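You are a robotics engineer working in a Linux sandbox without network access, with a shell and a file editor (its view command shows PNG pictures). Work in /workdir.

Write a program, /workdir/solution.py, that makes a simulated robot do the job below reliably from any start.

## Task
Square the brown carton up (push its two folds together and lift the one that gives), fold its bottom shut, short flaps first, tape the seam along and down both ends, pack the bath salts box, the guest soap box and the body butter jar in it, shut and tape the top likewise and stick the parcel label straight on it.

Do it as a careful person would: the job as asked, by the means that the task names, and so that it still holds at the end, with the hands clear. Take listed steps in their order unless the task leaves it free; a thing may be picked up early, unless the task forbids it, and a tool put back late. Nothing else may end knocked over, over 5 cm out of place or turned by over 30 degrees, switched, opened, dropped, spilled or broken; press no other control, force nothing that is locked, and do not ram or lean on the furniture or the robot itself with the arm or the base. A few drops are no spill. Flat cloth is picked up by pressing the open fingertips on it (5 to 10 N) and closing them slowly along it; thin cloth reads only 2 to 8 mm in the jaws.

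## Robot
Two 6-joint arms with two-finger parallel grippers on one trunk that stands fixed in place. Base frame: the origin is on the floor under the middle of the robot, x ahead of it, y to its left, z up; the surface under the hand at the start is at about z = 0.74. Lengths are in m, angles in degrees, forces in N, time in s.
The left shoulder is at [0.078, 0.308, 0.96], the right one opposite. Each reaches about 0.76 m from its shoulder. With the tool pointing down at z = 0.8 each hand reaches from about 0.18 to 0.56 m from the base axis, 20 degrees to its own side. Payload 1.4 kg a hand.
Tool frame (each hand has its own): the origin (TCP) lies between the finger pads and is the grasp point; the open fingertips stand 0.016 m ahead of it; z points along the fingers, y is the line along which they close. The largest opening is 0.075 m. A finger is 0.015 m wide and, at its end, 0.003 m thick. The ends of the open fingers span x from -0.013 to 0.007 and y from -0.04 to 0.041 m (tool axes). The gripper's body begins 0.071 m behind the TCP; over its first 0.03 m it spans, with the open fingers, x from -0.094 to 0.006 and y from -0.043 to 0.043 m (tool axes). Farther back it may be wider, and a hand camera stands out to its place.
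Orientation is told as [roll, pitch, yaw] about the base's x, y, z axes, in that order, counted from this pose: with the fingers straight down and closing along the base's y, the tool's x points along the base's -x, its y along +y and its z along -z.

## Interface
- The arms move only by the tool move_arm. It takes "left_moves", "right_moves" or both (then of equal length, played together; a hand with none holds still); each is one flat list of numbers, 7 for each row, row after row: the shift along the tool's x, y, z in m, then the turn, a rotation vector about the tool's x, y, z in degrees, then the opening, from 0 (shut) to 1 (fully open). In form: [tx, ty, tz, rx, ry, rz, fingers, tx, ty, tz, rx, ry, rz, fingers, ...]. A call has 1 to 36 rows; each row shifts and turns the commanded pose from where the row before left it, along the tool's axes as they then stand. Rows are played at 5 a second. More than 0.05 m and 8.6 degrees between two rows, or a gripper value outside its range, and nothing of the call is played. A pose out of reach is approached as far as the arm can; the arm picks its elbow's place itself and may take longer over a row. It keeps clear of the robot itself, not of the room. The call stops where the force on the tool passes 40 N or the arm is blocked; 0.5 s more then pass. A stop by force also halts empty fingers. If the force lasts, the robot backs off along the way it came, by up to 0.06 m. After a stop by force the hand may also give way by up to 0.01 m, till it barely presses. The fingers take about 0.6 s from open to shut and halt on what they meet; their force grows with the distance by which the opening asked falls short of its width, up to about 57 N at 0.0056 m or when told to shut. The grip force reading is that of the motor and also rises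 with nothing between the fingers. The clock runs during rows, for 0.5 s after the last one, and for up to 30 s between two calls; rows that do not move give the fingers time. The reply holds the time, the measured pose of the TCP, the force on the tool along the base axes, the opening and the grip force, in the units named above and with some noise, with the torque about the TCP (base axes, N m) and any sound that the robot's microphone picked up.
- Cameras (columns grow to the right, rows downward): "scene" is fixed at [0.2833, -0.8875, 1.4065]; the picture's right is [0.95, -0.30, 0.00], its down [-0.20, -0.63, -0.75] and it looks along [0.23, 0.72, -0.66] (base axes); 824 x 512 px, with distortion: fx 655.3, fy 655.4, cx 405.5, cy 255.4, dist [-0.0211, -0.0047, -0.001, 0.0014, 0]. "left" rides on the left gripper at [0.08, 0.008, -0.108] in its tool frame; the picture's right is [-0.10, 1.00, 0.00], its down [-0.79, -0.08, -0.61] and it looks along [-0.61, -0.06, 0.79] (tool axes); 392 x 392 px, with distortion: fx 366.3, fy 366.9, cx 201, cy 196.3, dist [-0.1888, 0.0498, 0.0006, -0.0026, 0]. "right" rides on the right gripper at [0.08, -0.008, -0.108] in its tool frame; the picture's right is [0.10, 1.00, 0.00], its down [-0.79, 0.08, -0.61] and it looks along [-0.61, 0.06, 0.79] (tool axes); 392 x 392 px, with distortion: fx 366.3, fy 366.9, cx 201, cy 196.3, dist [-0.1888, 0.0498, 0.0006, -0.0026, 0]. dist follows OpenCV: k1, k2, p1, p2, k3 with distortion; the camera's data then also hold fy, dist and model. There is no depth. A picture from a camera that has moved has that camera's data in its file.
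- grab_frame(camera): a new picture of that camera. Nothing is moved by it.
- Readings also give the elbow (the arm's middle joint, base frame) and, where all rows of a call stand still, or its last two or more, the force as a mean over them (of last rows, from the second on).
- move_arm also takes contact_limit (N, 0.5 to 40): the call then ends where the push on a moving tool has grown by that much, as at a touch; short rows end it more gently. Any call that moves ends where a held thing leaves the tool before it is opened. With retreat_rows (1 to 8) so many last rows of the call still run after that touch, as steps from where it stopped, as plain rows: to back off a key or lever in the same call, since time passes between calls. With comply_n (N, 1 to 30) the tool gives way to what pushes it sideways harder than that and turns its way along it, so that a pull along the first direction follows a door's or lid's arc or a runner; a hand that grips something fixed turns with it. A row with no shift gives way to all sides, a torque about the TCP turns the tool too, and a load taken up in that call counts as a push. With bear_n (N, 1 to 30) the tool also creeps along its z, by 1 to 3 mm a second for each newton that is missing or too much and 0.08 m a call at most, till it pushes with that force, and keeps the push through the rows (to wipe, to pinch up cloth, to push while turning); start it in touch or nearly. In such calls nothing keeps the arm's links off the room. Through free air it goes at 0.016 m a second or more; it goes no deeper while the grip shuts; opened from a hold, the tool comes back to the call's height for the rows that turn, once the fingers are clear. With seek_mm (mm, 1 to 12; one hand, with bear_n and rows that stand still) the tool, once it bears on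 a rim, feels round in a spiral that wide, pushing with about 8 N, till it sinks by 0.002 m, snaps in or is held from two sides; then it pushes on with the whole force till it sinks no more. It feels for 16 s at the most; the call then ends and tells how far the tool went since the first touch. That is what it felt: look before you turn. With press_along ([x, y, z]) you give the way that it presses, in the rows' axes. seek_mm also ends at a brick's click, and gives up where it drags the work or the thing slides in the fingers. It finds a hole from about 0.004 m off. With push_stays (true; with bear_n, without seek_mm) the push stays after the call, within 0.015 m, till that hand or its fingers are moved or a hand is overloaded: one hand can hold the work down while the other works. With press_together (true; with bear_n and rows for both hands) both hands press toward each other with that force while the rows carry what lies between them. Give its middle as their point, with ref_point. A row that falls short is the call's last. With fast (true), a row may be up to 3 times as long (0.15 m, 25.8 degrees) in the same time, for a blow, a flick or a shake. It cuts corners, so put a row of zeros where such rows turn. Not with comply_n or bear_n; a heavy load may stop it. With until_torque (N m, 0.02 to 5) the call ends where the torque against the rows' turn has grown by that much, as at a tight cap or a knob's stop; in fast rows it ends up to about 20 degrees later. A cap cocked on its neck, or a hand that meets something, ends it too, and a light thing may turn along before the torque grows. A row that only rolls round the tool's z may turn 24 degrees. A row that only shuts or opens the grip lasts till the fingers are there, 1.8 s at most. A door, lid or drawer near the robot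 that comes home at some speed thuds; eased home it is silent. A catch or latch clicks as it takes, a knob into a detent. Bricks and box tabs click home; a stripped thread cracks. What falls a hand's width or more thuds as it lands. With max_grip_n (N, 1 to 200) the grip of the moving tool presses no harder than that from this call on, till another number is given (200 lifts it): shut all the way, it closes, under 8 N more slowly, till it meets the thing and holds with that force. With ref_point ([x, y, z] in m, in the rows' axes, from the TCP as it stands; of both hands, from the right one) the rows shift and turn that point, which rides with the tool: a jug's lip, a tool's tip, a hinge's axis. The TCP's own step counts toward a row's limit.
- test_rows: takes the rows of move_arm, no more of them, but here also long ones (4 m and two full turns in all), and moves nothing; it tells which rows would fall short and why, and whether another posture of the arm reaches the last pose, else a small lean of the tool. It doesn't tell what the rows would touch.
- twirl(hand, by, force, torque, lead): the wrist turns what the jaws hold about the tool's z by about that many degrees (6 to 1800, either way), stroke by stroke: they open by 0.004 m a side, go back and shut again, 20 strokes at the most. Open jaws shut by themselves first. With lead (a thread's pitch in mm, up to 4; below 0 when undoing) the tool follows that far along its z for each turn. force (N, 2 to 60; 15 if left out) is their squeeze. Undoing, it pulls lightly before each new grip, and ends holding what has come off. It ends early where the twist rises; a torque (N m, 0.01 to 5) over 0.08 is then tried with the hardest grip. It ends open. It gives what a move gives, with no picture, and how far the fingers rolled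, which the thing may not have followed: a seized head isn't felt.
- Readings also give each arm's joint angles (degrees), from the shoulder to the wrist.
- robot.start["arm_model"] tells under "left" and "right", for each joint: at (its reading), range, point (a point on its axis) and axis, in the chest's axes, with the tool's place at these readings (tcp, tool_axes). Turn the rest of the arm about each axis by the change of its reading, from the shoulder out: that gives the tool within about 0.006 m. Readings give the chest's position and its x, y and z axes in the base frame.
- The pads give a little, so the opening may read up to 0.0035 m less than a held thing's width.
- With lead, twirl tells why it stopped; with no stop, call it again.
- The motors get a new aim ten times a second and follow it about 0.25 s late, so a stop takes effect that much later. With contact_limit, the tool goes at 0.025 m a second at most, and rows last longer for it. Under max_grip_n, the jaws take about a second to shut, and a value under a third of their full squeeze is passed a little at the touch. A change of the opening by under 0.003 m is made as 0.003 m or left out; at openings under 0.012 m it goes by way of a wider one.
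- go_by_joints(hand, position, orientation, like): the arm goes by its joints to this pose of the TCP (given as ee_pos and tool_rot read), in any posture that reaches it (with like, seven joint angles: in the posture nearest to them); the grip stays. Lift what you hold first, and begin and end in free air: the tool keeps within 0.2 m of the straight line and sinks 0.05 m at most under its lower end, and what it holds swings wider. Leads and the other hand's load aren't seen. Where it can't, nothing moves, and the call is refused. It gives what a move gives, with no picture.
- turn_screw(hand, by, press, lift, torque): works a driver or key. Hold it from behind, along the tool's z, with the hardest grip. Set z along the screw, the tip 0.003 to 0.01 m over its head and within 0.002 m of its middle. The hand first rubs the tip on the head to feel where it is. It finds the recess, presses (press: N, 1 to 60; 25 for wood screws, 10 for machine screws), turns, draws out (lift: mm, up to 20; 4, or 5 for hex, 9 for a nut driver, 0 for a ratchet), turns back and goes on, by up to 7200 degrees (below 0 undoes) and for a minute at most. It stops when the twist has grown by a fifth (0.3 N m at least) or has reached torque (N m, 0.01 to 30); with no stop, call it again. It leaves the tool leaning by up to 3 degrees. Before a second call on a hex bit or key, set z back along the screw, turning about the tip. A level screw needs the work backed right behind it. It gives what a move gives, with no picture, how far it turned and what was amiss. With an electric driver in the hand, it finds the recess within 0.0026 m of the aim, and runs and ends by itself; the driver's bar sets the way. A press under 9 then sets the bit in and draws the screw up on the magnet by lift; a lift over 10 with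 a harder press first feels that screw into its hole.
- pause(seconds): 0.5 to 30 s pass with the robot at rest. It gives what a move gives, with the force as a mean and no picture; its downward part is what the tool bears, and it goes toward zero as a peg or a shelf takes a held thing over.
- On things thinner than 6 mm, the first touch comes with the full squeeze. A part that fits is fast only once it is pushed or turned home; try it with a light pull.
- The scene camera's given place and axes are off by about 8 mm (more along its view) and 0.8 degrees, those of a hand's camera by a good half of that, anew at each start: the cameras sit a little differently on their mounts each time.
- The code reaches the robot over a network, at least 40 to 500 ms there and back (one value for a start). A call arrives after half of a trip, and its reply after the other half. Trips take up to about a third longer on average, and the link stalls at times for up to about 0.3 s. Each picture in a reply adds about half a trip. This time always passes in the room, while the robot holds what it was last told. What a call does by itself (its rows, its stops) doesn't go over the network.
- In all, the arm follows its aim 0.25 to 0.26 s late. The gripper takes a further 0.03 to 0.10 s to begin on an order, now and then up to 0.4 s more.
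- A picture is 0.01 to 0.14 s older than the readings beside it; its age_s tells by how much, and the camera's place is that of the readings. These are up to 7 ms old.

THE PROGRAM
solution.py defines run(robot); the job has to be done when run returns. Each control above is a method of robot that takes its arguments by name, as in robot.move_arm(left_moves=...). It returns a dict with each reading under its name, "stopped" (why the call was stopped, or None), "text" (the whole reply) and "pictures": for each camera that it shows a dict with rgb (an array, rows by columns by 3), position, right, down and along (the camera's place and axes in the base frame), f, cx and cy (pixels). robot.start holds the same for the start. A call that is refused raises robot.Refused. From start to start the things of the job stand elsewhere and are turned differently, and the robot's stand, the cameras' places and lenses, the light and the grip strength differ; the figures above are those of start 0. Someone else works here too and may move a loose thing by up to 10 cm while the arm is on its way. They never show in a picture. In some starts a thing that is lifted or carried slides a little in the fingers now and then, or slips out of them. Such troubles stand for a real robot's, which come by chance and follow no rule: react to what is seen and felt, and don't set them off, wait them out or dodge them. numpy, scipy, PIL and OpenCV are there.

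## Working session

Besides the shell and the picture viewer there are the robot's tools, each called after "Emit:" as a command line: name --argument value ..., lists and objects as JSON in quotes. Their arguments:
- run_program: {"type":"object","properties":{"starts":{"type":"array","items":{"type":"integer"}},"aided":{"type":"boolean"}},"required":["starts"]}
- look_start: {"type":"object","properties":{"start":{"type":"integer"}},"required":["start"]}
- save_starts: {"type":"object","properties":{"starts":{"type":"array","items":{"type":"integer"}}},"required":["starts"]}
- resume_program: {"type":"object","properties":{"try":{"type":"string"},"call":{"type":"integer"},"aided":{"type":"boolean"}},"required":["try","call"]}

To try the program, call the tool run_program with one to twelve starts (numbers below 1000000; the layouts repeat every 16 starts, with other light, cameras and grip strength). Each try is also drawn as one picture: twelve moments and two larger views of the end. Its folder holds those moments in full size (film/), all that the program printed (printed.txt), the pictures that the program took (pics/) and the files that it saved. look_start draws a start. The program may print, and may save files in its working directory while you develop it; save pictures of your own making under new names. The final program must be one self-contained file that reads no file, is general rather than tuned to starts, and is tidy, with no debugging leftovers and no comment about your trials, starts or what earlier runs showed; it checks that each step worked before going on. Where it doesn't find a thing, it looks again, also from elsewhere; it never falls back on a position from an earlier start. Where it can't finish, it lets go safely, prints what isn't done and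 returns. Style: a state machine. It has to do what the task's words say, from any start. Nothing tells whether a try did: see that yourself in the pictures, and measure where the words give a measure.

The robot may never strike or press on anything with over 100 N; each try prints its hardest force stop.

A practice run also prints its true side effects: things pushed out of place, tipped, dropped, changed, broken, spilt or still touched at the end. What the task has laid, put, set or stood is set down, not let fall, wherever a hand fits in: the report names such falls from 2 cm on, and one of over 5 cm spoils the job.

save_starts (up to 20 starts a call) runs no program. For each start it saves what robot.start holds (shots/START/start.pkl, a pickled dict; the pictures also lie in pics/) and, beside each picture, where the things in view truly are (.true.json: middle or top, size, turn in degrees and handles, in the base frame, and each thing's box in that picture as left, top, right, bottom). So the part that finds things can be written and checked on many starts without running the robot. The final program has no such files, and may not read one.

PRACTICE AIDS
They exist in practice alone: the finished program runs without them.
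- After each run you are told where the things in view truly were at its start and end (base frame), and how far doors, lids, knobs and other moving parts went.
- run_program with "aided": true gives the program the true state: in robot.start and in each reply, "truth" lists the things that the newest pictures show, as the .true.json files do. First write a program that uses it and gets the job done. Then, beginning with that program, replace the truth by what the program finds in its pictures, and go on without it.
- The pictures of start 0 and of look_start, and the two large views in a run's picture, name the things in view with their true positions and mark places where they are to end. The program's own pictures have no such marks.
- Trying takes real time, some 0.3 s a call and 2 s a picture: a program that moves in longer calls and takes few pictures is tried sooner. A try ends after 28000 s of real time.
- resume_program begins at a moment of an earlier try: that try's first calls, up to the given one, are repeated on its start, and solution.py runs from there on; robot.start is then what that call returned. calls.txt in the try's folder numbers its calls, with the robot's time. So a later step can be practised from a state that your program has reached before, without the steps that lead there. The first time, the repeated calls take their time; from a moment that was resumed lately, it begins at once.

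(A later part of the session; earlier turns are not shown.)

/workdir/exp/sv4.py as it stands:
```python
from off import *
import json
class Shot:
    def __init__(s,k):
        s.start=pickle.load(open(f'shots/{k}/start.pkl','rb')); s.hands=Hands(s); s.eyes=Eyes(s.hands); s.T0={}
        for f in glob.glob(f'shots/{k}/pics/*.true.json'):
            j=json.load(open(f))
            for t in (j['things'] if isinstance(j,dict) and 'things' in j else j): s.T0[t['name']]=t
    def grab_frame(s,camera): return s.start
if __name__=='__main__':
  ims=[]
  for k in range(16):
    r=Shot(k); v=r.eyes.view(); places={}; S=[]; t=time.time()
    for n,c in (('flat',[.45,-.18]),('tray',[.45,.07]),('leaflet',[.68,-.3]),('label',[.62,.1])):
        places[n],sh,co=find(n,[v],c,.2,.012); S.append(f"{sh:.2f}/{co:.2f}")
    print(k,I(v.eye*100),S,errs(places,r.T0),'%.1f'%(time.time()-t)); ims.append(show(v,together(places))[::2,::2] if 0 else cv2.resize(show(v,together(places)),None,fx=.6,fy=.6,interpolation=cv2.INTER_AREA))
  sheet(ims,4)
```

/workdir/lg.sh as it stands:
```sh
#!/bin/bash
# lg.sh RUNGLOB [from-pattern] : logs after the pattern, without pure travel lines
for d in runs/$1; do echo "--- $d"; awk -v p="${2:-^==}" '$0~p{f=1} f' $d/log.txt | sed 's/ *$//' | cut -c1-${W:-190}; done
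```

```bash
cd /workdir && cat p/d_vision.py p/f_eyes.py p/g_survey.py
```

```text
# ---------------------------------------------------------------- fitting shapes to pictures

COLOURS = {  # hue and its spread, range of saturation, range of value
    'white': (0, 180, 0, 0.17, 0.62, 1),
    'paper': (0, 180, 0, 0.24, 0.45, 1),
    'dark': (0, 180, 0, 1, 0, 0.42),
    'teal': (180, 17, 0.28, 1, 0.2, 1),
    'purple': (274, 24, 0.2, 1, 0.2, 1),
    'pink': (340, 35, 0.14, 1, 0.12, 1),
    'green': (121, 41, 0.09, 0.45, 0.15, 0.85),
    'blue': (218, 20, 0.25, 1, 0.2, 1),
}


class Shape:
    """Edges (pairs of ends), boxes that hide what lies behind them, and (colour, points) on the faces."""

    def __init__(self, edges=(), solids=(), spots=()):
        self.edges, self.solids, self.spots = np.reshape(edges, (-1, 2, 3)), list(solids), list(spots)

    def __add__(self, other):
        return Shape(np.concatenate([self.edges, other.edges]), self.solids + other.solids, self.spots + other.spots)

    def moved(self, p, R):
        return Shape(self.edges @ R.T + p, [Box(p + R @ b.centre, R @ b.axes, b.half) for b in self.solids],
                     [(colour, points @ R.T + p) for colour, points in self.spots])

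    def placed(self, x, y, yaw):
        return self.moved(np.array([x, y, 0]), rot(yaw * UP))

    def samples(self, spacing):
        """For points along the edges: which edge, and how far along it."""
        lengths = np.linalg.norm(self.edges[:, 1] - self.edges[:, 0], axis=1)
        counts = np.ceil(lengths / spacing).astype(int)
        which = np.repeat(np.arange(len(counts)), counts)
        return which, (np.arange(len(which)) - np.repeat(np.cumsum(counts) - counts, counts) + 0.5) / counts[which]

    def points(self, which, shares):
        return self.edges[which, 0] + shares[:, None] * (self.edges[which, 1] - self.edges[which, 0])

    def hides(self, eye, points):
        hidden = np.zeros(len(points), bool)
        for box in self.solids:
            start, rays = (eye - box.centre) @ box.axes, (points - eye) @ box.axes + 1e-9
            crossings = (np.array([-1, 1])[:, None, None] * np.maximum(box.half - 0.0008, 2e-4) - start) / rays
            enters, leaves = crossings.min(0).max(1), crossings.max(0).min(1)
            hidden |= (enters < leaves) & (enters < 0.998) & (leaves > 0)
        return hidden


class View:
    def __init__(self, picture, eye, axes):
        self.picture, self.eye, self.axes = picture, eye, axes
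        self.rgb = cv2.GaussianBlur(np.asarray(picture['rgb'], np.float32), (0, 0), 0.7)
        self.tone = np.sqrt(self.rgb + 10)
        self.free = np.zeros(self.rgb.shape[:2], np.uint8)
        self.free[3:-3, 3:-3] = 1
        self.maps = {}

    def project(self, points, pose=None):
        eye, axes = pose or (self.eye, self.axes)
        local, lens = (points - eye) @ axes, self.picture
        x, y = (local[..., i] / np.maximum(local[..., 2], 1e-3) for i in (0, 1))
        k1, k2, p1, p2 = lens['dist'][:4]
        r2 = np.minimum(x * x + y * y, 1.2)
        k = 1 + k1 * r2 + k2 * r2 * r2
        return np.stack([lens['cx'] + lens['f'] * (x * k + 2 * p1 * x * y + p2 * (r2 + 2 * x * x)),
                         lens['cy'] + lens['fy'] * (y * k + 2 * p2 * x * y + p1 * (r2 + 2 * y * y))], -1)

    def cover(self, points, radius):
        """Leave out the part of the picture that this convex piece of the robot takes up."""
        points = np.concatenate([points + share * (points[:, None] - points) for share in (0, 0.25, 0.5)]).reshape(-1, 3)
        local = (points - self.eye) @ self.axes
        ahead = (local[:, 2] > 0.025) & (np.abs(local[:, :2]).max(1) < 1.3 * local[:, 2])
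        if ahead.any():
            ring = np.array([heading(a) for a in range(0, 360, 45)]) @ self.axes.T
            pixels = self.project((points[ahead, None] + radius * ring).reshape(-1, 3))
            cv2.fillConvexPoly(self.free, cv2.convexHull(pixels.astype(np.int32)), 0)

    def lookup(self, image, pixels):
        columns, rows = (np.clip(pixels[..., i] + 0.5, 0, image.shape[1 - i] - 1).astype(int) for i in (0, 1))
        return image[rows, columns]

    def evidence(self, kind, blur):
        """A colour's map, or for 'edge' one whose complex values hold twice the gradient's angle."""
        if (kind, blur) not in self.maps:
            if kind == 'edge':
                gx, gy = (cv2.Sobel(self.tone, cv2.CV_32F, *order) / 8 for order in ((1, 0), (0, 1)))
                image = np.dstack([(gx * gx - gy * gy).sum(2), 2 * (gx * gy).sum(2)])
                image /= np.linalg.norm(image, axis=2, keepdims=True) + 0.1
                image *= self.free[..., None]
                image = cv2.GaussianBlur(image, (0, 0), blur) - cv2.GaussianBlur(image, (0, 0), 4 * blur)
                image = (image[..., 0] + 1j * image[..., 1]) * math.hypot(1, blur / 1.2)
            else:
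                hue, spread, palest, fullest, darkest, lightest = COLOURS[kind]
                h, s, v = cv2.split(cv2.cvtColor(np.minimum(self.rgb / 255, 1), cv2.COLOR_RGB2HSV))
                image = (np.abs(wrap(h - hue)) <= spread) & (palest <= s) & (s <= fullest) & (darkest <= v) & (v <= lightest)
                image = cv2.GaussianBlur(image.astype(np.float32), (0, 0), blur) - 0.35
            self.maps[kind, blur] = image * self.free
        return self.maps[kind, blur]

    def seen_edges(self, shape, spacing):
        which, shares = shape.samples(spacing)
        keep = ~shape.hides(self.eye, shape.points(which, shares))
        which, shares = which[keep], shares[keep]
        points = shape.points(which, shares)
        along = self.project(shape.points(which, shares + 0.01)) - self.project(points)
        return which, shares, points, along / (np.linalg.norm(along, axis=1, keepdims=True) + 1e-9)

    def score(self, shape, shifts, step):
        """How well the shape fits the picture when moved by each of the shifts."""
        _, _, points, along = self.seen_edges(shape, max(2 * step, 0.008))
        blur = max(1, round(0.5 * step * self.picture['f'] / norm(shape.edges.mean((0, 1)) - self.eye)))
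        found = self.lookup(self.evidence('edge', blur), self.project(points + shifts[:, None]))
        total = -(found @ (along[:, 0] - 1j * along[:, 1]) ** 2).real * max(2 * step, 0.008) / 0.01
        for colour, spots in shape.spots:
            spots = spots[~shape.hides(self.eye, spots)]
            found = self.lookup(self.evidence(colour, blur), self.project(spots + shifts[:, None]))
            total += found.sum(1) * (0.6 if colour in ('white', 'dark') else 2)
        return total

    def colours(self, shape):
        """For each of the shape's spots that shows: whether it has its colour."""
        found = [self.lookup(self.evidence(colour, 1), self.project(spots[~shape.hides(self.eye, spots)]))
                 for colour, spots in shape.spots]
        return [value > 0 for values in found for value in values if value]

    def match(self, shape, reach):
        """The picture's edge next to each visible point of the shape's edges, sought `reach` pixels across it."""
        which, shares, points, along = self.seen_edges(shape, 0.005)
        pixels = self.project(points)
        keep = self.lookup(self.free, pixels) > 0
        which, shares, pixels, along = which[keep], shares[keep], pixels[keep], along[keep]
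        across, offsets = along[:, ::-1] * [1, -1], np.arange(-reach - 1.25, reach + 1.3, 0.25)
        if not keep.any():
            return which, shares, pixels, across, np.zeros(0, bool)
        lines = pixels[:, None] + offsets[:, None] * across[:, None]
        profile = sum(cv2.remap(self.tone, (lines + k * along[:, None]).astype(np.float32), None, cv2.INTER_LINEAR)
                      for k in (-2, 0, 2)) / 3
        slope, offsets = np.linalg.norm(profile[:, 8:] - profile[:, :-8], axis=-1), offsets[5:-5]
        peaks = slope[:, 1:-1] * (slope[:, 1:-1] >= np.maximum(slope[:, 2:], slope[:, :-2]))
        best = (np.sqrt(peaks) * np.exp(-0.5 * (offsets / reach) ** 2)).argmax(1)
        return which, shares, pixels + offsets[best, None] * across, across, peaks[np.arange(len(best)), best] > 0.45


def grid(reach, step, depth=0):
    steps = np.arange(-round(reach / step), round(reach / step) + 1) * step
    return np.array([(x, y, z) for x in steps for y in steps for z in (steps if depth else [0])])


def near(likely, errors):
    return lambda x: (x - likely) / errors


def adjust(model, x, prior, matches, tolerances):
    """Change x so that the edges of model(x) = (shape, views' poses) fall on their matches and prior(x) stays small."""
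    def misses(x):
        shape, poses = model(x)
        return np.concatenate([((view.project(shape.points(which, shares), pose) - pixels) * across)[strong].sum(1)
                               for (view, (which, shares, pixels, across, strong)), pose in zip(matches, poses)]
                              + [prior(x)])

    trust = np.concatenate([np.full(m[4].sum(), 30 / max(m[4].sum(), 60)) for _, m in matches])
    miss, change = misses(x), np.zeros(len(x))
    slopes = np.column_stack([(misses(x + step) - miss) / 1e-5 for step in 1e-5 * np.eye(len(x))])
    for tolerance in tolerances:
        weights = np.ones(len(miss))
        weights[:len(trust)] = trust / (1 + ((miss + slopes @ change)[:len(trust)] / tolerance) ** 2)
        change = -np.linalg.solve(slopes.T * weights @ slopes, slopes.T * weights @ miss)
    return x + change


def refine(model, x, prior, views, reaches=(5, 3, 2, 2)):
    """Match and adjust in turn. Gives x and the share of the edges that fit."""
    for reach in (*reaches, 0):
        shape, poses = model(x)
        for view, pose in zip(views, poses):
            view.eye, view.axes = pose
        matches = [(view, view.match(shape, reach or 1.5)) for view in views]
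        if reach:
            x = adjust(model, x, prior, matches, [reach, reach / 2, reach / 3, reach / 3])
    strong = np.concatenate([match[4] for _, match in matches])
    return x, strong.sum() / max(len(strong), 0.3 * len(shape.samples(0.005)[0]))


def search(make, views, centre, reach, others, step):
    """Places (x, y and one of `others`) of the shape make(place) round the centre, with their scores, best first."""
    shifts, found = grid(reach, step), []
    for other in others:
        shape = make(np.array([*centre[:2], *other], float))
        scores = sum(view.score(shape, shifts, step) for view in views)
        for _ in range(3):
            best = scores.argmax()
            found.append((scores[best], np.array([*(centre[:2] + shifts[best, :2]), *other], float)))
            scores[np.linalg.norm(shifts - shifts[best], axis=1) < 3.5 * step] = -np.inf
    return sorted(found, key=lambda pair: -pair[0])


def locate(make, views, centre, reach, others, errors, step=0.008, extra=Shape()):
    """The best place of a shape, and the share of its edges and of its colours that the pictures show there."""
    poses, results = [(view.eye, view.axes) for view in views], []
    for _, place in search(lambda x: make(x) + extra, views, centre, reach, others, step)[:4]:
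        place, share = refine(lambda x: (make(x) + extra, poses), place, near(place, errors), views)
        results.append((sum(view.score(make(place) + extra, np.zeros((1, 3)), 0.003)[0] for view in views), place, share))
    _, place, share = max(results, key=lambda result: result[0])
    colours = [right for view in views for right in view.colours(make(place))]
    return place, share, np.mean(colours) if colours else float(not make(place).spots)


# ---------------------------------------------------------------- looking

USUAL_POSTURES = np.array([(20.0, 20, 85, 70, 90, 0), (45.0, 45, 70, 45, 90, 0), (-10.0, 30, 90, 55, 90, 0)])


def picture_pose(picture):
    left, _, right = np.linalg.svd(np.column_stack([picture[key] for key in ('right', 'down', 'along')]))
    return np.array(picture['position'], float), left @ right


class Eyes:
    def __init__(self, hands):
        self.hands, self.random = hands, np.random.default_rng(0)
        self.scene = self.given = picture_pose(hands.robot.start['pictures']['scene'])
        self.mounts, self.errors = {}, np.zeros(2 * ARM_ERRORS + 6)
        for arm in (hands.left, hands.right):
            (eye, axes), (p, R) = picture_pose(hands.robot.start['pictures'][arm.name]), arm.reading
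            self.mounts[arm] = (R.T @ (eye - p), R.T @ axes)

    def camera(self, arm, p, R):
        return p + R @ self.mounts[arm][0], R @ self.mounts[arm][1]

    def view(self, arm=None):
        """A new picture from this arm's camera, or from the scene camera."""
        name = arm.name if arm else 'scene'
        picture = self.hands.robot.grab_frame(camera=name)['pictures'][name]
        view = View(picture, *(self.camera(arm, arm.p, arm.R) if arm else self.scene))
        view.arm, view.joints = arm, arm and arm.joints
        for each in (self.hands.left, self.hands.right):
            parts = arm_parts(each.side, each.p, each.R, each.width / 0.075)
            for points, radius in parts[:3] if each is arm else parts:
                view.cover(points, radius + (0 if each is arm else 0.008))
        return view

    def viewpoints(self, arm, target, boxes, distances=(0.33, 0.5), lowest=45):
        """Rows of joint angles at which the arm is clear and its camera has the target above the fingertips."""
        count = 6000
        turns = self.random.uniform((0, 0, 0), (360, 90 - lowest, 360), (count, 3))
        axes = Rotation.from_euler('ZYZ', turns, degrees=True).as_matrix() @ DOWN
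        eyes = target - axes @ unit([0, -0.1, 1]) * self.random.uniform(*distances, (count, 1))
        R = axes @ self.mounts[arm][1].T
        joints = inverse(arm.side, eyes - R @ self.mounts[arm][0], R)
        joints = joints[slack(joints).min(1) > 9][:400]
        return joints[clearance(arm.side, joints, arm.shape(1.0), boxes, self.hands.other(arm).balls()).min(1) > 0.035]

    def go_to(self, arm, joints, boxes):
        places, axes, _ = forward(arm.side, joints)
        self.hands.travel(arm, [(places[0], axes[0], 1.0)], boxes)

    def look(self, target, boxes, arms, spread=(0.1, 0.12, 0.05), **options):
        """Pictures from the scene camera and from these hands, which go where they hide little of the target."""
        points, eyes = target + grid(1, 1, depth=True) * spread, [self.scene[0]]
        for arm in arms:
            rows = self.viewpoints(arm, target, boxes, **options)
            if not len(rows):
                continue
            cost = np.linalg.norm((rows - arm.joints) * JOINT_WEIGHTS, axis=1) + 4 * np.maximum(rows[:, 0] - 25, 0)
            cost += 400 * sum(shadow(arm.side, rows, eye, points) for eye in eyes)
            other = self.hands.other(arm)
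            if len(eyes) > 1 or len(arms) == 1:
                cost += [400 * shadow(other.side, other.joints, self.camera(arm, p, R)[0], points)[0]
                         for p, R in zip(*forward(arm.side, rows)[:2])]
            self.go_to(arm, rows[cost.argmin()], boxes)
            eyes.append(self.camera(arm, arm.p, arm.R)[0])
        self.hands.wait(0.5)
        return [self.view(arm) for arm in (None, *arms)]

    def views_round(self, arm, targets, boxes, **options):
        """One picture of each target, from postures that differ as much as they can."""
        chosen, views = [], []
        for target in targets:
            rows = self.viewpoints(arm, target, boxes, **options)
            if len(rows):
                gaps = [np.linalg.norm((rows - other) * JOINT_WEIGHTS, axis=1) for other in chosen or [arm.joints]]
                chosen.append(rows[np.min(gaps, 0).argmax() if chosen else gaps[0].argmin()])
        while chosen:
            joints = chosen.pop(np.linalg.norm((chosen - arm.joints) * JOINT_WEIGHTS, axis=1).argmin())
            self.go_to(arm, joints, boxes)
            self.hands.wait(0.5)
            views.append(self.view(arm))
        return views

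    def fit_mount(self, arm, views):
        """Place the camera on its hand by the fingers, which alone stay sharp in the mean of its pictures."""
        mean = View(dict(views[0].picture, rgb=np.mean([view.picture['rgb'] for view in views], 0)), *self.mounts[arm])
        shifts = grid(0.016, 0.002, depth=True)
        eye = mean.eye - shifts[mean.score(fingers_shape(), shifts, 0.002).argmax()]
        eye, share = refine(lambda x: (fingers_shape(), [(x, mean.axes)]), eye, near(eye, 0.005), [mean])
        if share > 0.7:
            self.mounts[arm] = (eye, mean.axes)

    def calibrate(self, views, places, rough=False):
        """Fit the arms' errors, the scene camera and the things' places together, so that all pictures agree."""
        arms, names, given = (self.hands.left, self.hands.right), list(places), self.given

        def split(x):
            errors, scene, things = np.split(x, [2 * ARM_ERRORS, 2 * ARM_ERRORS + 6])
            return (dict(zip(arms, errors.reshape(2, -1))), (given[0] + 0.008 * scene[:3], given[1] @ rot(0.7 * scene[3:])),
                    dict(zip(names, things.reshape(-1, 3))))

        def model(x):
            errors, scene, things = split(x)
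            return together(things), [self.camera(view.arm, *calibrated(view.arm.side, view.joints, errors[view.arm]))
                                      if view.arm else scene for view in views]

        def prior(x):
            """All errors are small, and those at the fingertips are some millimetres."""
            tips = [calibrated(arm.side, joints, errors)[0] - forward(arm.side, joints)[0][0]
                    for arm, errors in split(x)[0].items() for joints in USUAL_POSTURES]
            return np.concatenate([x[:len(self.errors)], np.ravel(tips) / 0.008, stay(x[len(self.errors):])])

        x = np.concatenate([self.errors, *places.values()])
        stay = near(x[len(self.errors):], np.tile([0.03, 0.03, 8], len(names)))
        for view, pose in zip(views, model(x)[1]):
            view.eye, view.axes = pose
        if rough:
            matches = [(view, view.match(together({name: line_up(name, places[name], view) for name in names}), 6))
                       for view in views]
            for _ in range(2):
                x = adjust(model, x, prior, matches, [30, 15, 8, 4, 3, 3])
        x, share = refine(model, x, prior, views, (6, 4, 3) if rough else (5, 3, 2, 2))
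        errors, self.scene, things = split(x)
        self.errors = x[:len(self.errors)]
        for arm in arms:
            arm.correct(errors[arm])
        places.update(things)
        return share


def together(places):
    return sum((SHAPES[name].placed(*place) for name, place in places.items()), Shape())


def line_up(name, place, view):
    """Where a thing shows in a picture whose camera is not calibrated yet; out of the way if it hardly shows."""
    shape = SHAPES[name].placed(*place)
    if view.lookup(view.free, view.project(shape.edges[:, 0])).mean() < 0.3:
        return place + [0, 5, 0]
    return search(lambda x: SHAPES[name].placed(*x), [view], place, 0.066, place[2] + np.arange(-9, 10, 3)[:, None], 0.006)[0][1]


def showing(views, place, least=0.5):
    """The views that show the table round this place, the clearest first."""
    points = np.array([*place[:2], TABLE + 0.02]) + grid(0.1, 0.05)
    shares = {view: view.lookup(view.free, view.project(points)).mean() for view in views}
    return sorted((view for view in views if shares[view] > least), key=lambda view: -shares[view])


def find(name, views, centre, reach, step=0.008):
    yaws = {'jar': [0], 'label': range(-50, 51, 10), 'leaflet': range(-30, 31, 5), 'gun': range(-90, 91, 8),
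            'flat': range(-135, -44, 3)}.get(name, range(0, 180, 10))
    return locate(lambda x: SHAPES[name].placed(*x), views, centre, reach, [[yaw] for yaw in yaws], (0.01, 0.01, 10), step)


# ---------------------------------------------------------------- the table and what stands on it

ITEMS = ('salts', 'soap', 'jar')
UNSEEN = [Box([0.55, 0, 0.76], 0, [0.35, 0.9, 0.08]), Box([0.85, -0.3, 0.85], 0, [0.24, 0.6, 0.17])]


def on_table(place, height=0.0):
    return np.array([place[0], place[1], TABLE + height])


def plain(share, colours):
    """Whether a fit is good enough to be trusted."""
    return share + 0.5 * min(colours, 0.6) > 0.85


class Bench:
    """Where things stand: (x, y, yaw) by name, and the carton."""

    def __init__(self, hands, eyes):
        self.hands, self.eyes = hands, eyes
        self.places, self.homes, self.carton = {}, {}, None

    def boxes(self, *without):
        """What the arms have to keep clear of."""
        boxes = [Box(self.eyes.scene[0], 0, [0.06] * 3)]
        if not self.homes:
            return boxes + UNSEEN
        boxes += together({name: place for name, place in self.places.items() if name not in without}).solids
        boxes.append(Box(on_table(self.homes['leaflet']) + [0.3, -0.5, 0], 0, [0.27, 0.3, 0.13]))
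        return boxes + ([] if 'carton' in without else [self.carton.bulk()])

    def work_place(self, room):
        """Where the carton's middle is `room` from the tray, as near to the arms as the table and the leaflet allow."""
        tray, leaflet = self.homes['tray'], self.homes['leaflet']
        y = SHAPES['tray'].placed(*tray).edges[..., 1].min() - room
        foot = leaflet[0] - (y - leaflet[1]) * math.tan(math.radians(leaflet[2]))
        return np.array([min(max(0.45, tray[0] - 0.025), foot - 0.18), y])

    def seek(self, name, arm, centre, reach, views, step=0.012):
        """Find a thing in one of the pictures, or else in new ones from elsewhere."""
        for fresh in range(4):
            for view in views:
                place, *quality = find(name, [view], centre, reach, step)
                if plain(*quality):
                    return place
            target = on_table(centre) + fresh * 0.04 * heading(120 * fresh)
            views = self.eyes.views_round(arm, [target] * (1 + bool(fresh)), self.boxes(), distances=(0.42, 0.55), lowest=55)
        raise Trouble('the ' + name + ' was not found')

    def survey(self):
        """Find all things, and calibrate the arms and the cameras on them."""
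        eyes, left, right, places = self.eyes, self.hands.left, self.hands.right, {}
        views = eyes.look(np.array([0.45, -0.12, TABLE]), self.boxes(), (right, left), spread=(0.12, 0.25, 0))
        places['flat'] = self.seek('flat', right, np.array([0.45, -0.15]), 0.3, views[:1])
        across = heading(places['flat'][2])
        middle = on_table(places['flat']) + 0.085 * across
        places['tray'] = self.seek('tray', left, middle - 0.35 * across, 0.2, views[:1])
        targets = [on_table(places['tray'], 0.03) + [0.05, 0, 0], middle]
        views += eyes.views_round(right, [targets[0]] * 4 + [targets[1]] * 6, self.boxes())
        places['gun'] = self.seek('gun', right, middle + 0.31 * across - [0.05, 0, 0], 0.22, [])
        hub = on_table(places['gun'], 0.03) + 0.09 * heading(places['gun'][2])
        views += eyes.views_round(right, [hub] * 3, self.boxes(), distances=(0.3, 0.42), lowest=55)
        views += eyes.views_round(left, [targets[0]] * 6 + [targets[1]] * 4, self.boxes())
        for arm in (left, right):
            eyes.fit_mount(arm, [view for view in views if view.arm is arm])
        eyes.calibrate(views, places, rough=True)
        aside = {'tray': places.pop('tray')}
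        for name, centre, reach in (*((item, aside['tray'], 0.14) for item in ITEMS),
                                    ('label', aside['tray'] + [0.17, 0, 0], 0.18)):
            places[name], *quality = find(name, showing(views, centre)[:6], centre, reach)
            if not plain(*quality):
                places[name] = self.seek(name, left, centre, reach + 0.08, [], 0.008)
        if eyes.calibrate(views, places) < 0.6:
            raise Trouble('the pictures do not agree with each other')
        aside['tray'] = find('tray', showing(views, aside['tray'])[:6], aside['tray'], 0.02)[0]
        behind = middle + [0.27, 0, 0]
        aside['leaflet'] = find('leaflet', views[:1] + showing(views[1:], behind, 0.3)[:5], behind, 0.2, 0.012)[0]
        self.carton = Carton(*places.pop('flat'), skew=FLAT_SKEW, lying=True)
        self.places = {**places, **aside}
        self.homes = dict(self.places)
```

```bash
cd /workdir && ./lg.sh "072_start*"; cat exp/plan.py; ls exp
```

```text
--- runs/072_start13
== square
#89 L(499,-139,764)e(-5,4,-1)f(-1,0,2)w0 lie(545,-273,-81,2)(0,0,0,0)
#90 R(569,-583,766)e(-3,2,0)f(-4,3,2)w0 lie(545,-273,-81,2)(0,0,0,0)
#91 L(502,-141,761)e(-2,2,-4)f(5,-4,-2)w0 R(569,-583,757)e(-4,3,-9)f(4,-3,0)w0 lie(545,-273,-81,2)(0,0,0,0)
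#92 L(512,-149,743)e(7,-4,7)f(8,-8,2)w0 R(577,-585,765)e(4,-3,22)f(-7,4,2)w0 lie(546,-270,-81,2)(0,0,0,0) stopped in row 5 (right hand): the force on the tool passed its limit at 44 N (the r
TROUBLE square stopped in row 5 (right hand): the force on the tool passed its limit at 44 N (the readings are from after the stop); the commanded pose is now the measured one
MARK trouble 92
--- runs/072_start5
== square
#82 L(492,-24,763)e(-7,4,-2)f(-1,0,2)w0 lie(513,-163,-93,2)(0,0,0,0)
#83 R(476,-471,769)e(-4,4,4)f(-1,1,2)w0 lie(513,-163,-93,2)(0,0,0,0)
#84 L(501,-29,766)e(2,-1,0)f(-5,3,2)w0 R(484,-479,763)e(4,-3,-1)f(0,-1,2)w0 lie(513,-163,-93,2)(0,0,0,0)
#85 L(498,-30,738)e(-2,0,3)f(-10,6,9)w0 R(484,-475,743)e(4,-2,2)f(-2,-4,10)w0 lie(513,-163,-93,2)(0,0,0,0)
#86 L(497,-31,740)e(-1,11,2)f(5,0,3)w0 R(491,-462,745)e(7,-61,-44)f(-4,3,2)w0 lie(513,-162,-93,2)(0,0,0,0) stopped in row 11 (right hand): the force on the tool passed its limit at 40 N (the
TROUBLE square stopped in row 11 (right hand): the force on the tool passed its limit at 40 N (the readings are from after the stop); the commanded pose is now the measured one
MARK trouble 86
--- runs/072_start6
== square
#82 L(357,-45,765)e(-5,2,1)f(-2,2,3)w0 lie(379,-182,-92,2)(0,0,0,0)
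#83 R(349,-491,767)e(-3,4,2)f(0,-1,3)w0 lie(379,-182,-92,2)(0,0,0,0)
#84 L(361,-47,764)e(-1,0,-1)f(-5,4,2)w0 R(355,-499,764)e(3,-4,0)f(0,-1,2)w0 lie(379,-182,-92,2)(0,0,0,0)
#85 L(360,-50,739)e(-2,0,4)f(-7,15,28)w0 R(354,-496,742)e(2,-3,1)f(-1,0,5)w0 lie(379,-182,-92,2)(0,0,0,0)
#86 L(360,-52,741)e(-4,8,3)f(0,0,6)w0 R(365,-471,743)e(11,-52,-47)f(-2,3,2)w0 lie(384,-176,-91,2)(0,0,0,0) stopped in row 12 (left hand): the force on the tool passed its limit at 41 N (the 
TROUBLE square stopped in row 12 (left hand): the force on the tool passed its limit at 41 N (the readings are from after the stop); the commanded pose is now the measured one
MARK trouble 86
"""offline feasibility of the stages on all layouts: plan.py stage[,stage] [layouts]"""
from sv4 import *
import lib1
GUN={6:(.448,-.587,-7),9:(.467,-.641,17),13:(.536,-.665,-24),4:(.459,-.489,-1),14:(.541,-.62,0)}
LEAF={0:(725,-257,2),1:(740,-300,10),2:(725,-182,-14),3:(674,-252,0),4:(714,-206,6),5:(726,-240,0),6:(671,-212,-5),7:(636,-242,0),8:(750,-266,-5),9:(708,-350,-14),10:(674,-176,6),11:(730,-215,-10),12:(676,-323,5),13:(755,-390,8),14:(728,-285,0),15:(729,-287,0)}
class Fake:
    class Refused(Exception): pass
    def __init__(s,k):
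        s.start=pickle.load(open(f'shots/{k}/start.pkl','rb')); s.t=0; s.bad=[]
        s.P={h:[np.array(s.start[h+'_ee_pos']),axes_from_reading(s.start[h+'_tool_rot'])] for h in('left','right')}; s.w={'left':.075,'right':.075}; s.n=0
    def r(s):
        r=dict(s.start,text='',time=s.t,stopped=None)
        for h,(p,R) in s.P.items(): r[h+'_ee_pos']=p; r[h+'_tool_rot']=Rotation.from_matrix(R@DOWN).as_euler('xyz',degrees=True); r[h+'_gripper_width']=s.w[h]
        return r
    def move_arm(s,left_moves=None,right_moves=None,**k):
        s.n+=1; worst={}
        for i in range(len(left_moves or right_moves)//7):
            for h,m,sd in(('left',left_moves,1),('right',right_moves,-1)):
                if m: row=np.array(m[7*i:7*i+7]); p,R=s.P[h]; s.P[h]=[p+R@row[:3],R@rot(row[3:6])]; s.w[h]=max(row[6]*.075,s.held if hasattr(s,'held') else 0)
            J={sd:inverse(sd,*s.P[h]) for h,sd in(('left',1),('right',-1))}
            for h,sd in(('left',1),('right',-1)):
                for key,val in ((f'slack{slack(J[sd]).argmin()}',slack(J[sd]).min()-1),('room',1000*clearance(sd,J[sd],hand_balls(s.w[h]/.075,False),s.bench.boxes('carton','gun') if s.bench.homes else []).min()-3)): worst[h[0]+key]=min(worst.get(h[0]+key,0),val)
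            worst['arms']=min(worst.get('arms',0),1000*clearance(1,J[1],hand_balls(s.w['left']/.075,False),[],arm_balls(-1,J[-1],hand_balls(s.w['right']/.075))).min()+5)
        s.bad+=[f'#{s.n}{k}{v:.0f}' for k,v in worst.items() if v<-.5]; s.t+=len(left_moves or right_moves)/35+0.8; return s.r()
    def grab_frame(s,camera): return s.r()
    def pause(s,seconds): s.t+=seconds; return s.r()
def setup(k):
    T=Shot(k).T0; rb=Fake(k); job=Job(rb); b=rb.bench=job.bench
    tray=true_place('tray',T) if TN['tray'] in T else np.array([*{0:(.49,.06),8:(.5,.1)}[k],-90.]); g=GUN.get(k,(tray[0]+.04,tray[1]-.66,0))
    OFF={'salts':(0,.05),'soap':(-.042,-.045),'jar':(.055,-.045)}; b.places={n:true_place(n,T) if TN[n] in T else tray+rot(tray[2]*UP)@[*OFF[n],0] for n in('salts','soap','jar','label')}; b.places.update(tray=tray,leaflet=np.array(LEAF[k])*[.001,.001,1],gun=np.array([*(np.array([*g[:2],0])+rot(g[2]*UP)@[-.0885,-.017,0])[:2],g[2]]))
    b.homes=dict(b.places); b.carton=Carton(*true_place('flat',T),skew=FLAT_SKEW,lying=True); return rb,job,b
def look(b): b.eyes.look(b.carton.rim if not b.carton.lying else b.carton.middle,b.boxes(),(b.hands.right,b.hands.left))
def up(b,room,flaps,lower=0,skew=90,yaw=-90): b.carton=Carton(*b.work_place(room),yaw,skew,flaps,lower)
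def prep(b,name,lower):
    c=b.carton
    if name=='stand_up': b.carton=Carton(*(c.place+.045*c.u)[:2],c.yaw,80,lying=True)
    if name=='crease_short_flaps': up(b,.155,(0,0,0,0),lower,80)
    if name=='trap_short_flaps': up(b,.155,(0,60,0,60),lower)
    if name=='close_long_flaps': up(b,.155,(0,84,24,84),lower)
if __name__=='__main__':
  for name in sys.argv[1].split(','):
    print(name); name,_,lower=name.partition(':')
    for k in map(int,sys.argv[2:]) if sys.argv[2:] else range(16):
        rb,job,b=setup(k); out=[]; lib1.log=lambda *a:out.append(' '.join(map(str,a))); prep(b,name,int(lower or 0)); t=time.time(); look(b); rb.bad=[]; rb.n=0
        try: getattr(lib1,name)(b)
        except Trouble as e: out.append(f'TROUBLE#{rb.n} {e}')
        if rb.bad or out: print(' ',k,*rb.bad,*out,'%.0fs'%(time.time()-t))
br.py
br2.py
cal.py
cal2.py
cal3.py
cal4.py
cal5.py
cal6.py
cal7.py
cal8.py
calib21.pkl
calib3.pkl
calib40.pkl
calib5.pkl
calib8.pkl
col1.py
cr.py
cross.py
e1.py
e2.py
e3.py
e4.py
f1.py
fing.py
flip.py
fold.py
g1.py
g2.py
g3.py
g4.py
gun.py
ik1.py
ik2.py
lay.py
off.py
over.py
plan.py
q1.py
q2.py
q3.py
s1.py
s2.py
s3.py
s4.py
s5.py
s6.py
s7.py
sp1.py
spin.py
sq.py
st.py
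sv.py
sv2.py
sv3.py
sv4.py
sv5.py
t1.py
t2.py
t3.py
t4.py
t5.py
t6.py
tp1.py
tp2.py
tp3.py
tp4.py
tp5.py
turn.py
util.py
x1.py
x2.py
```

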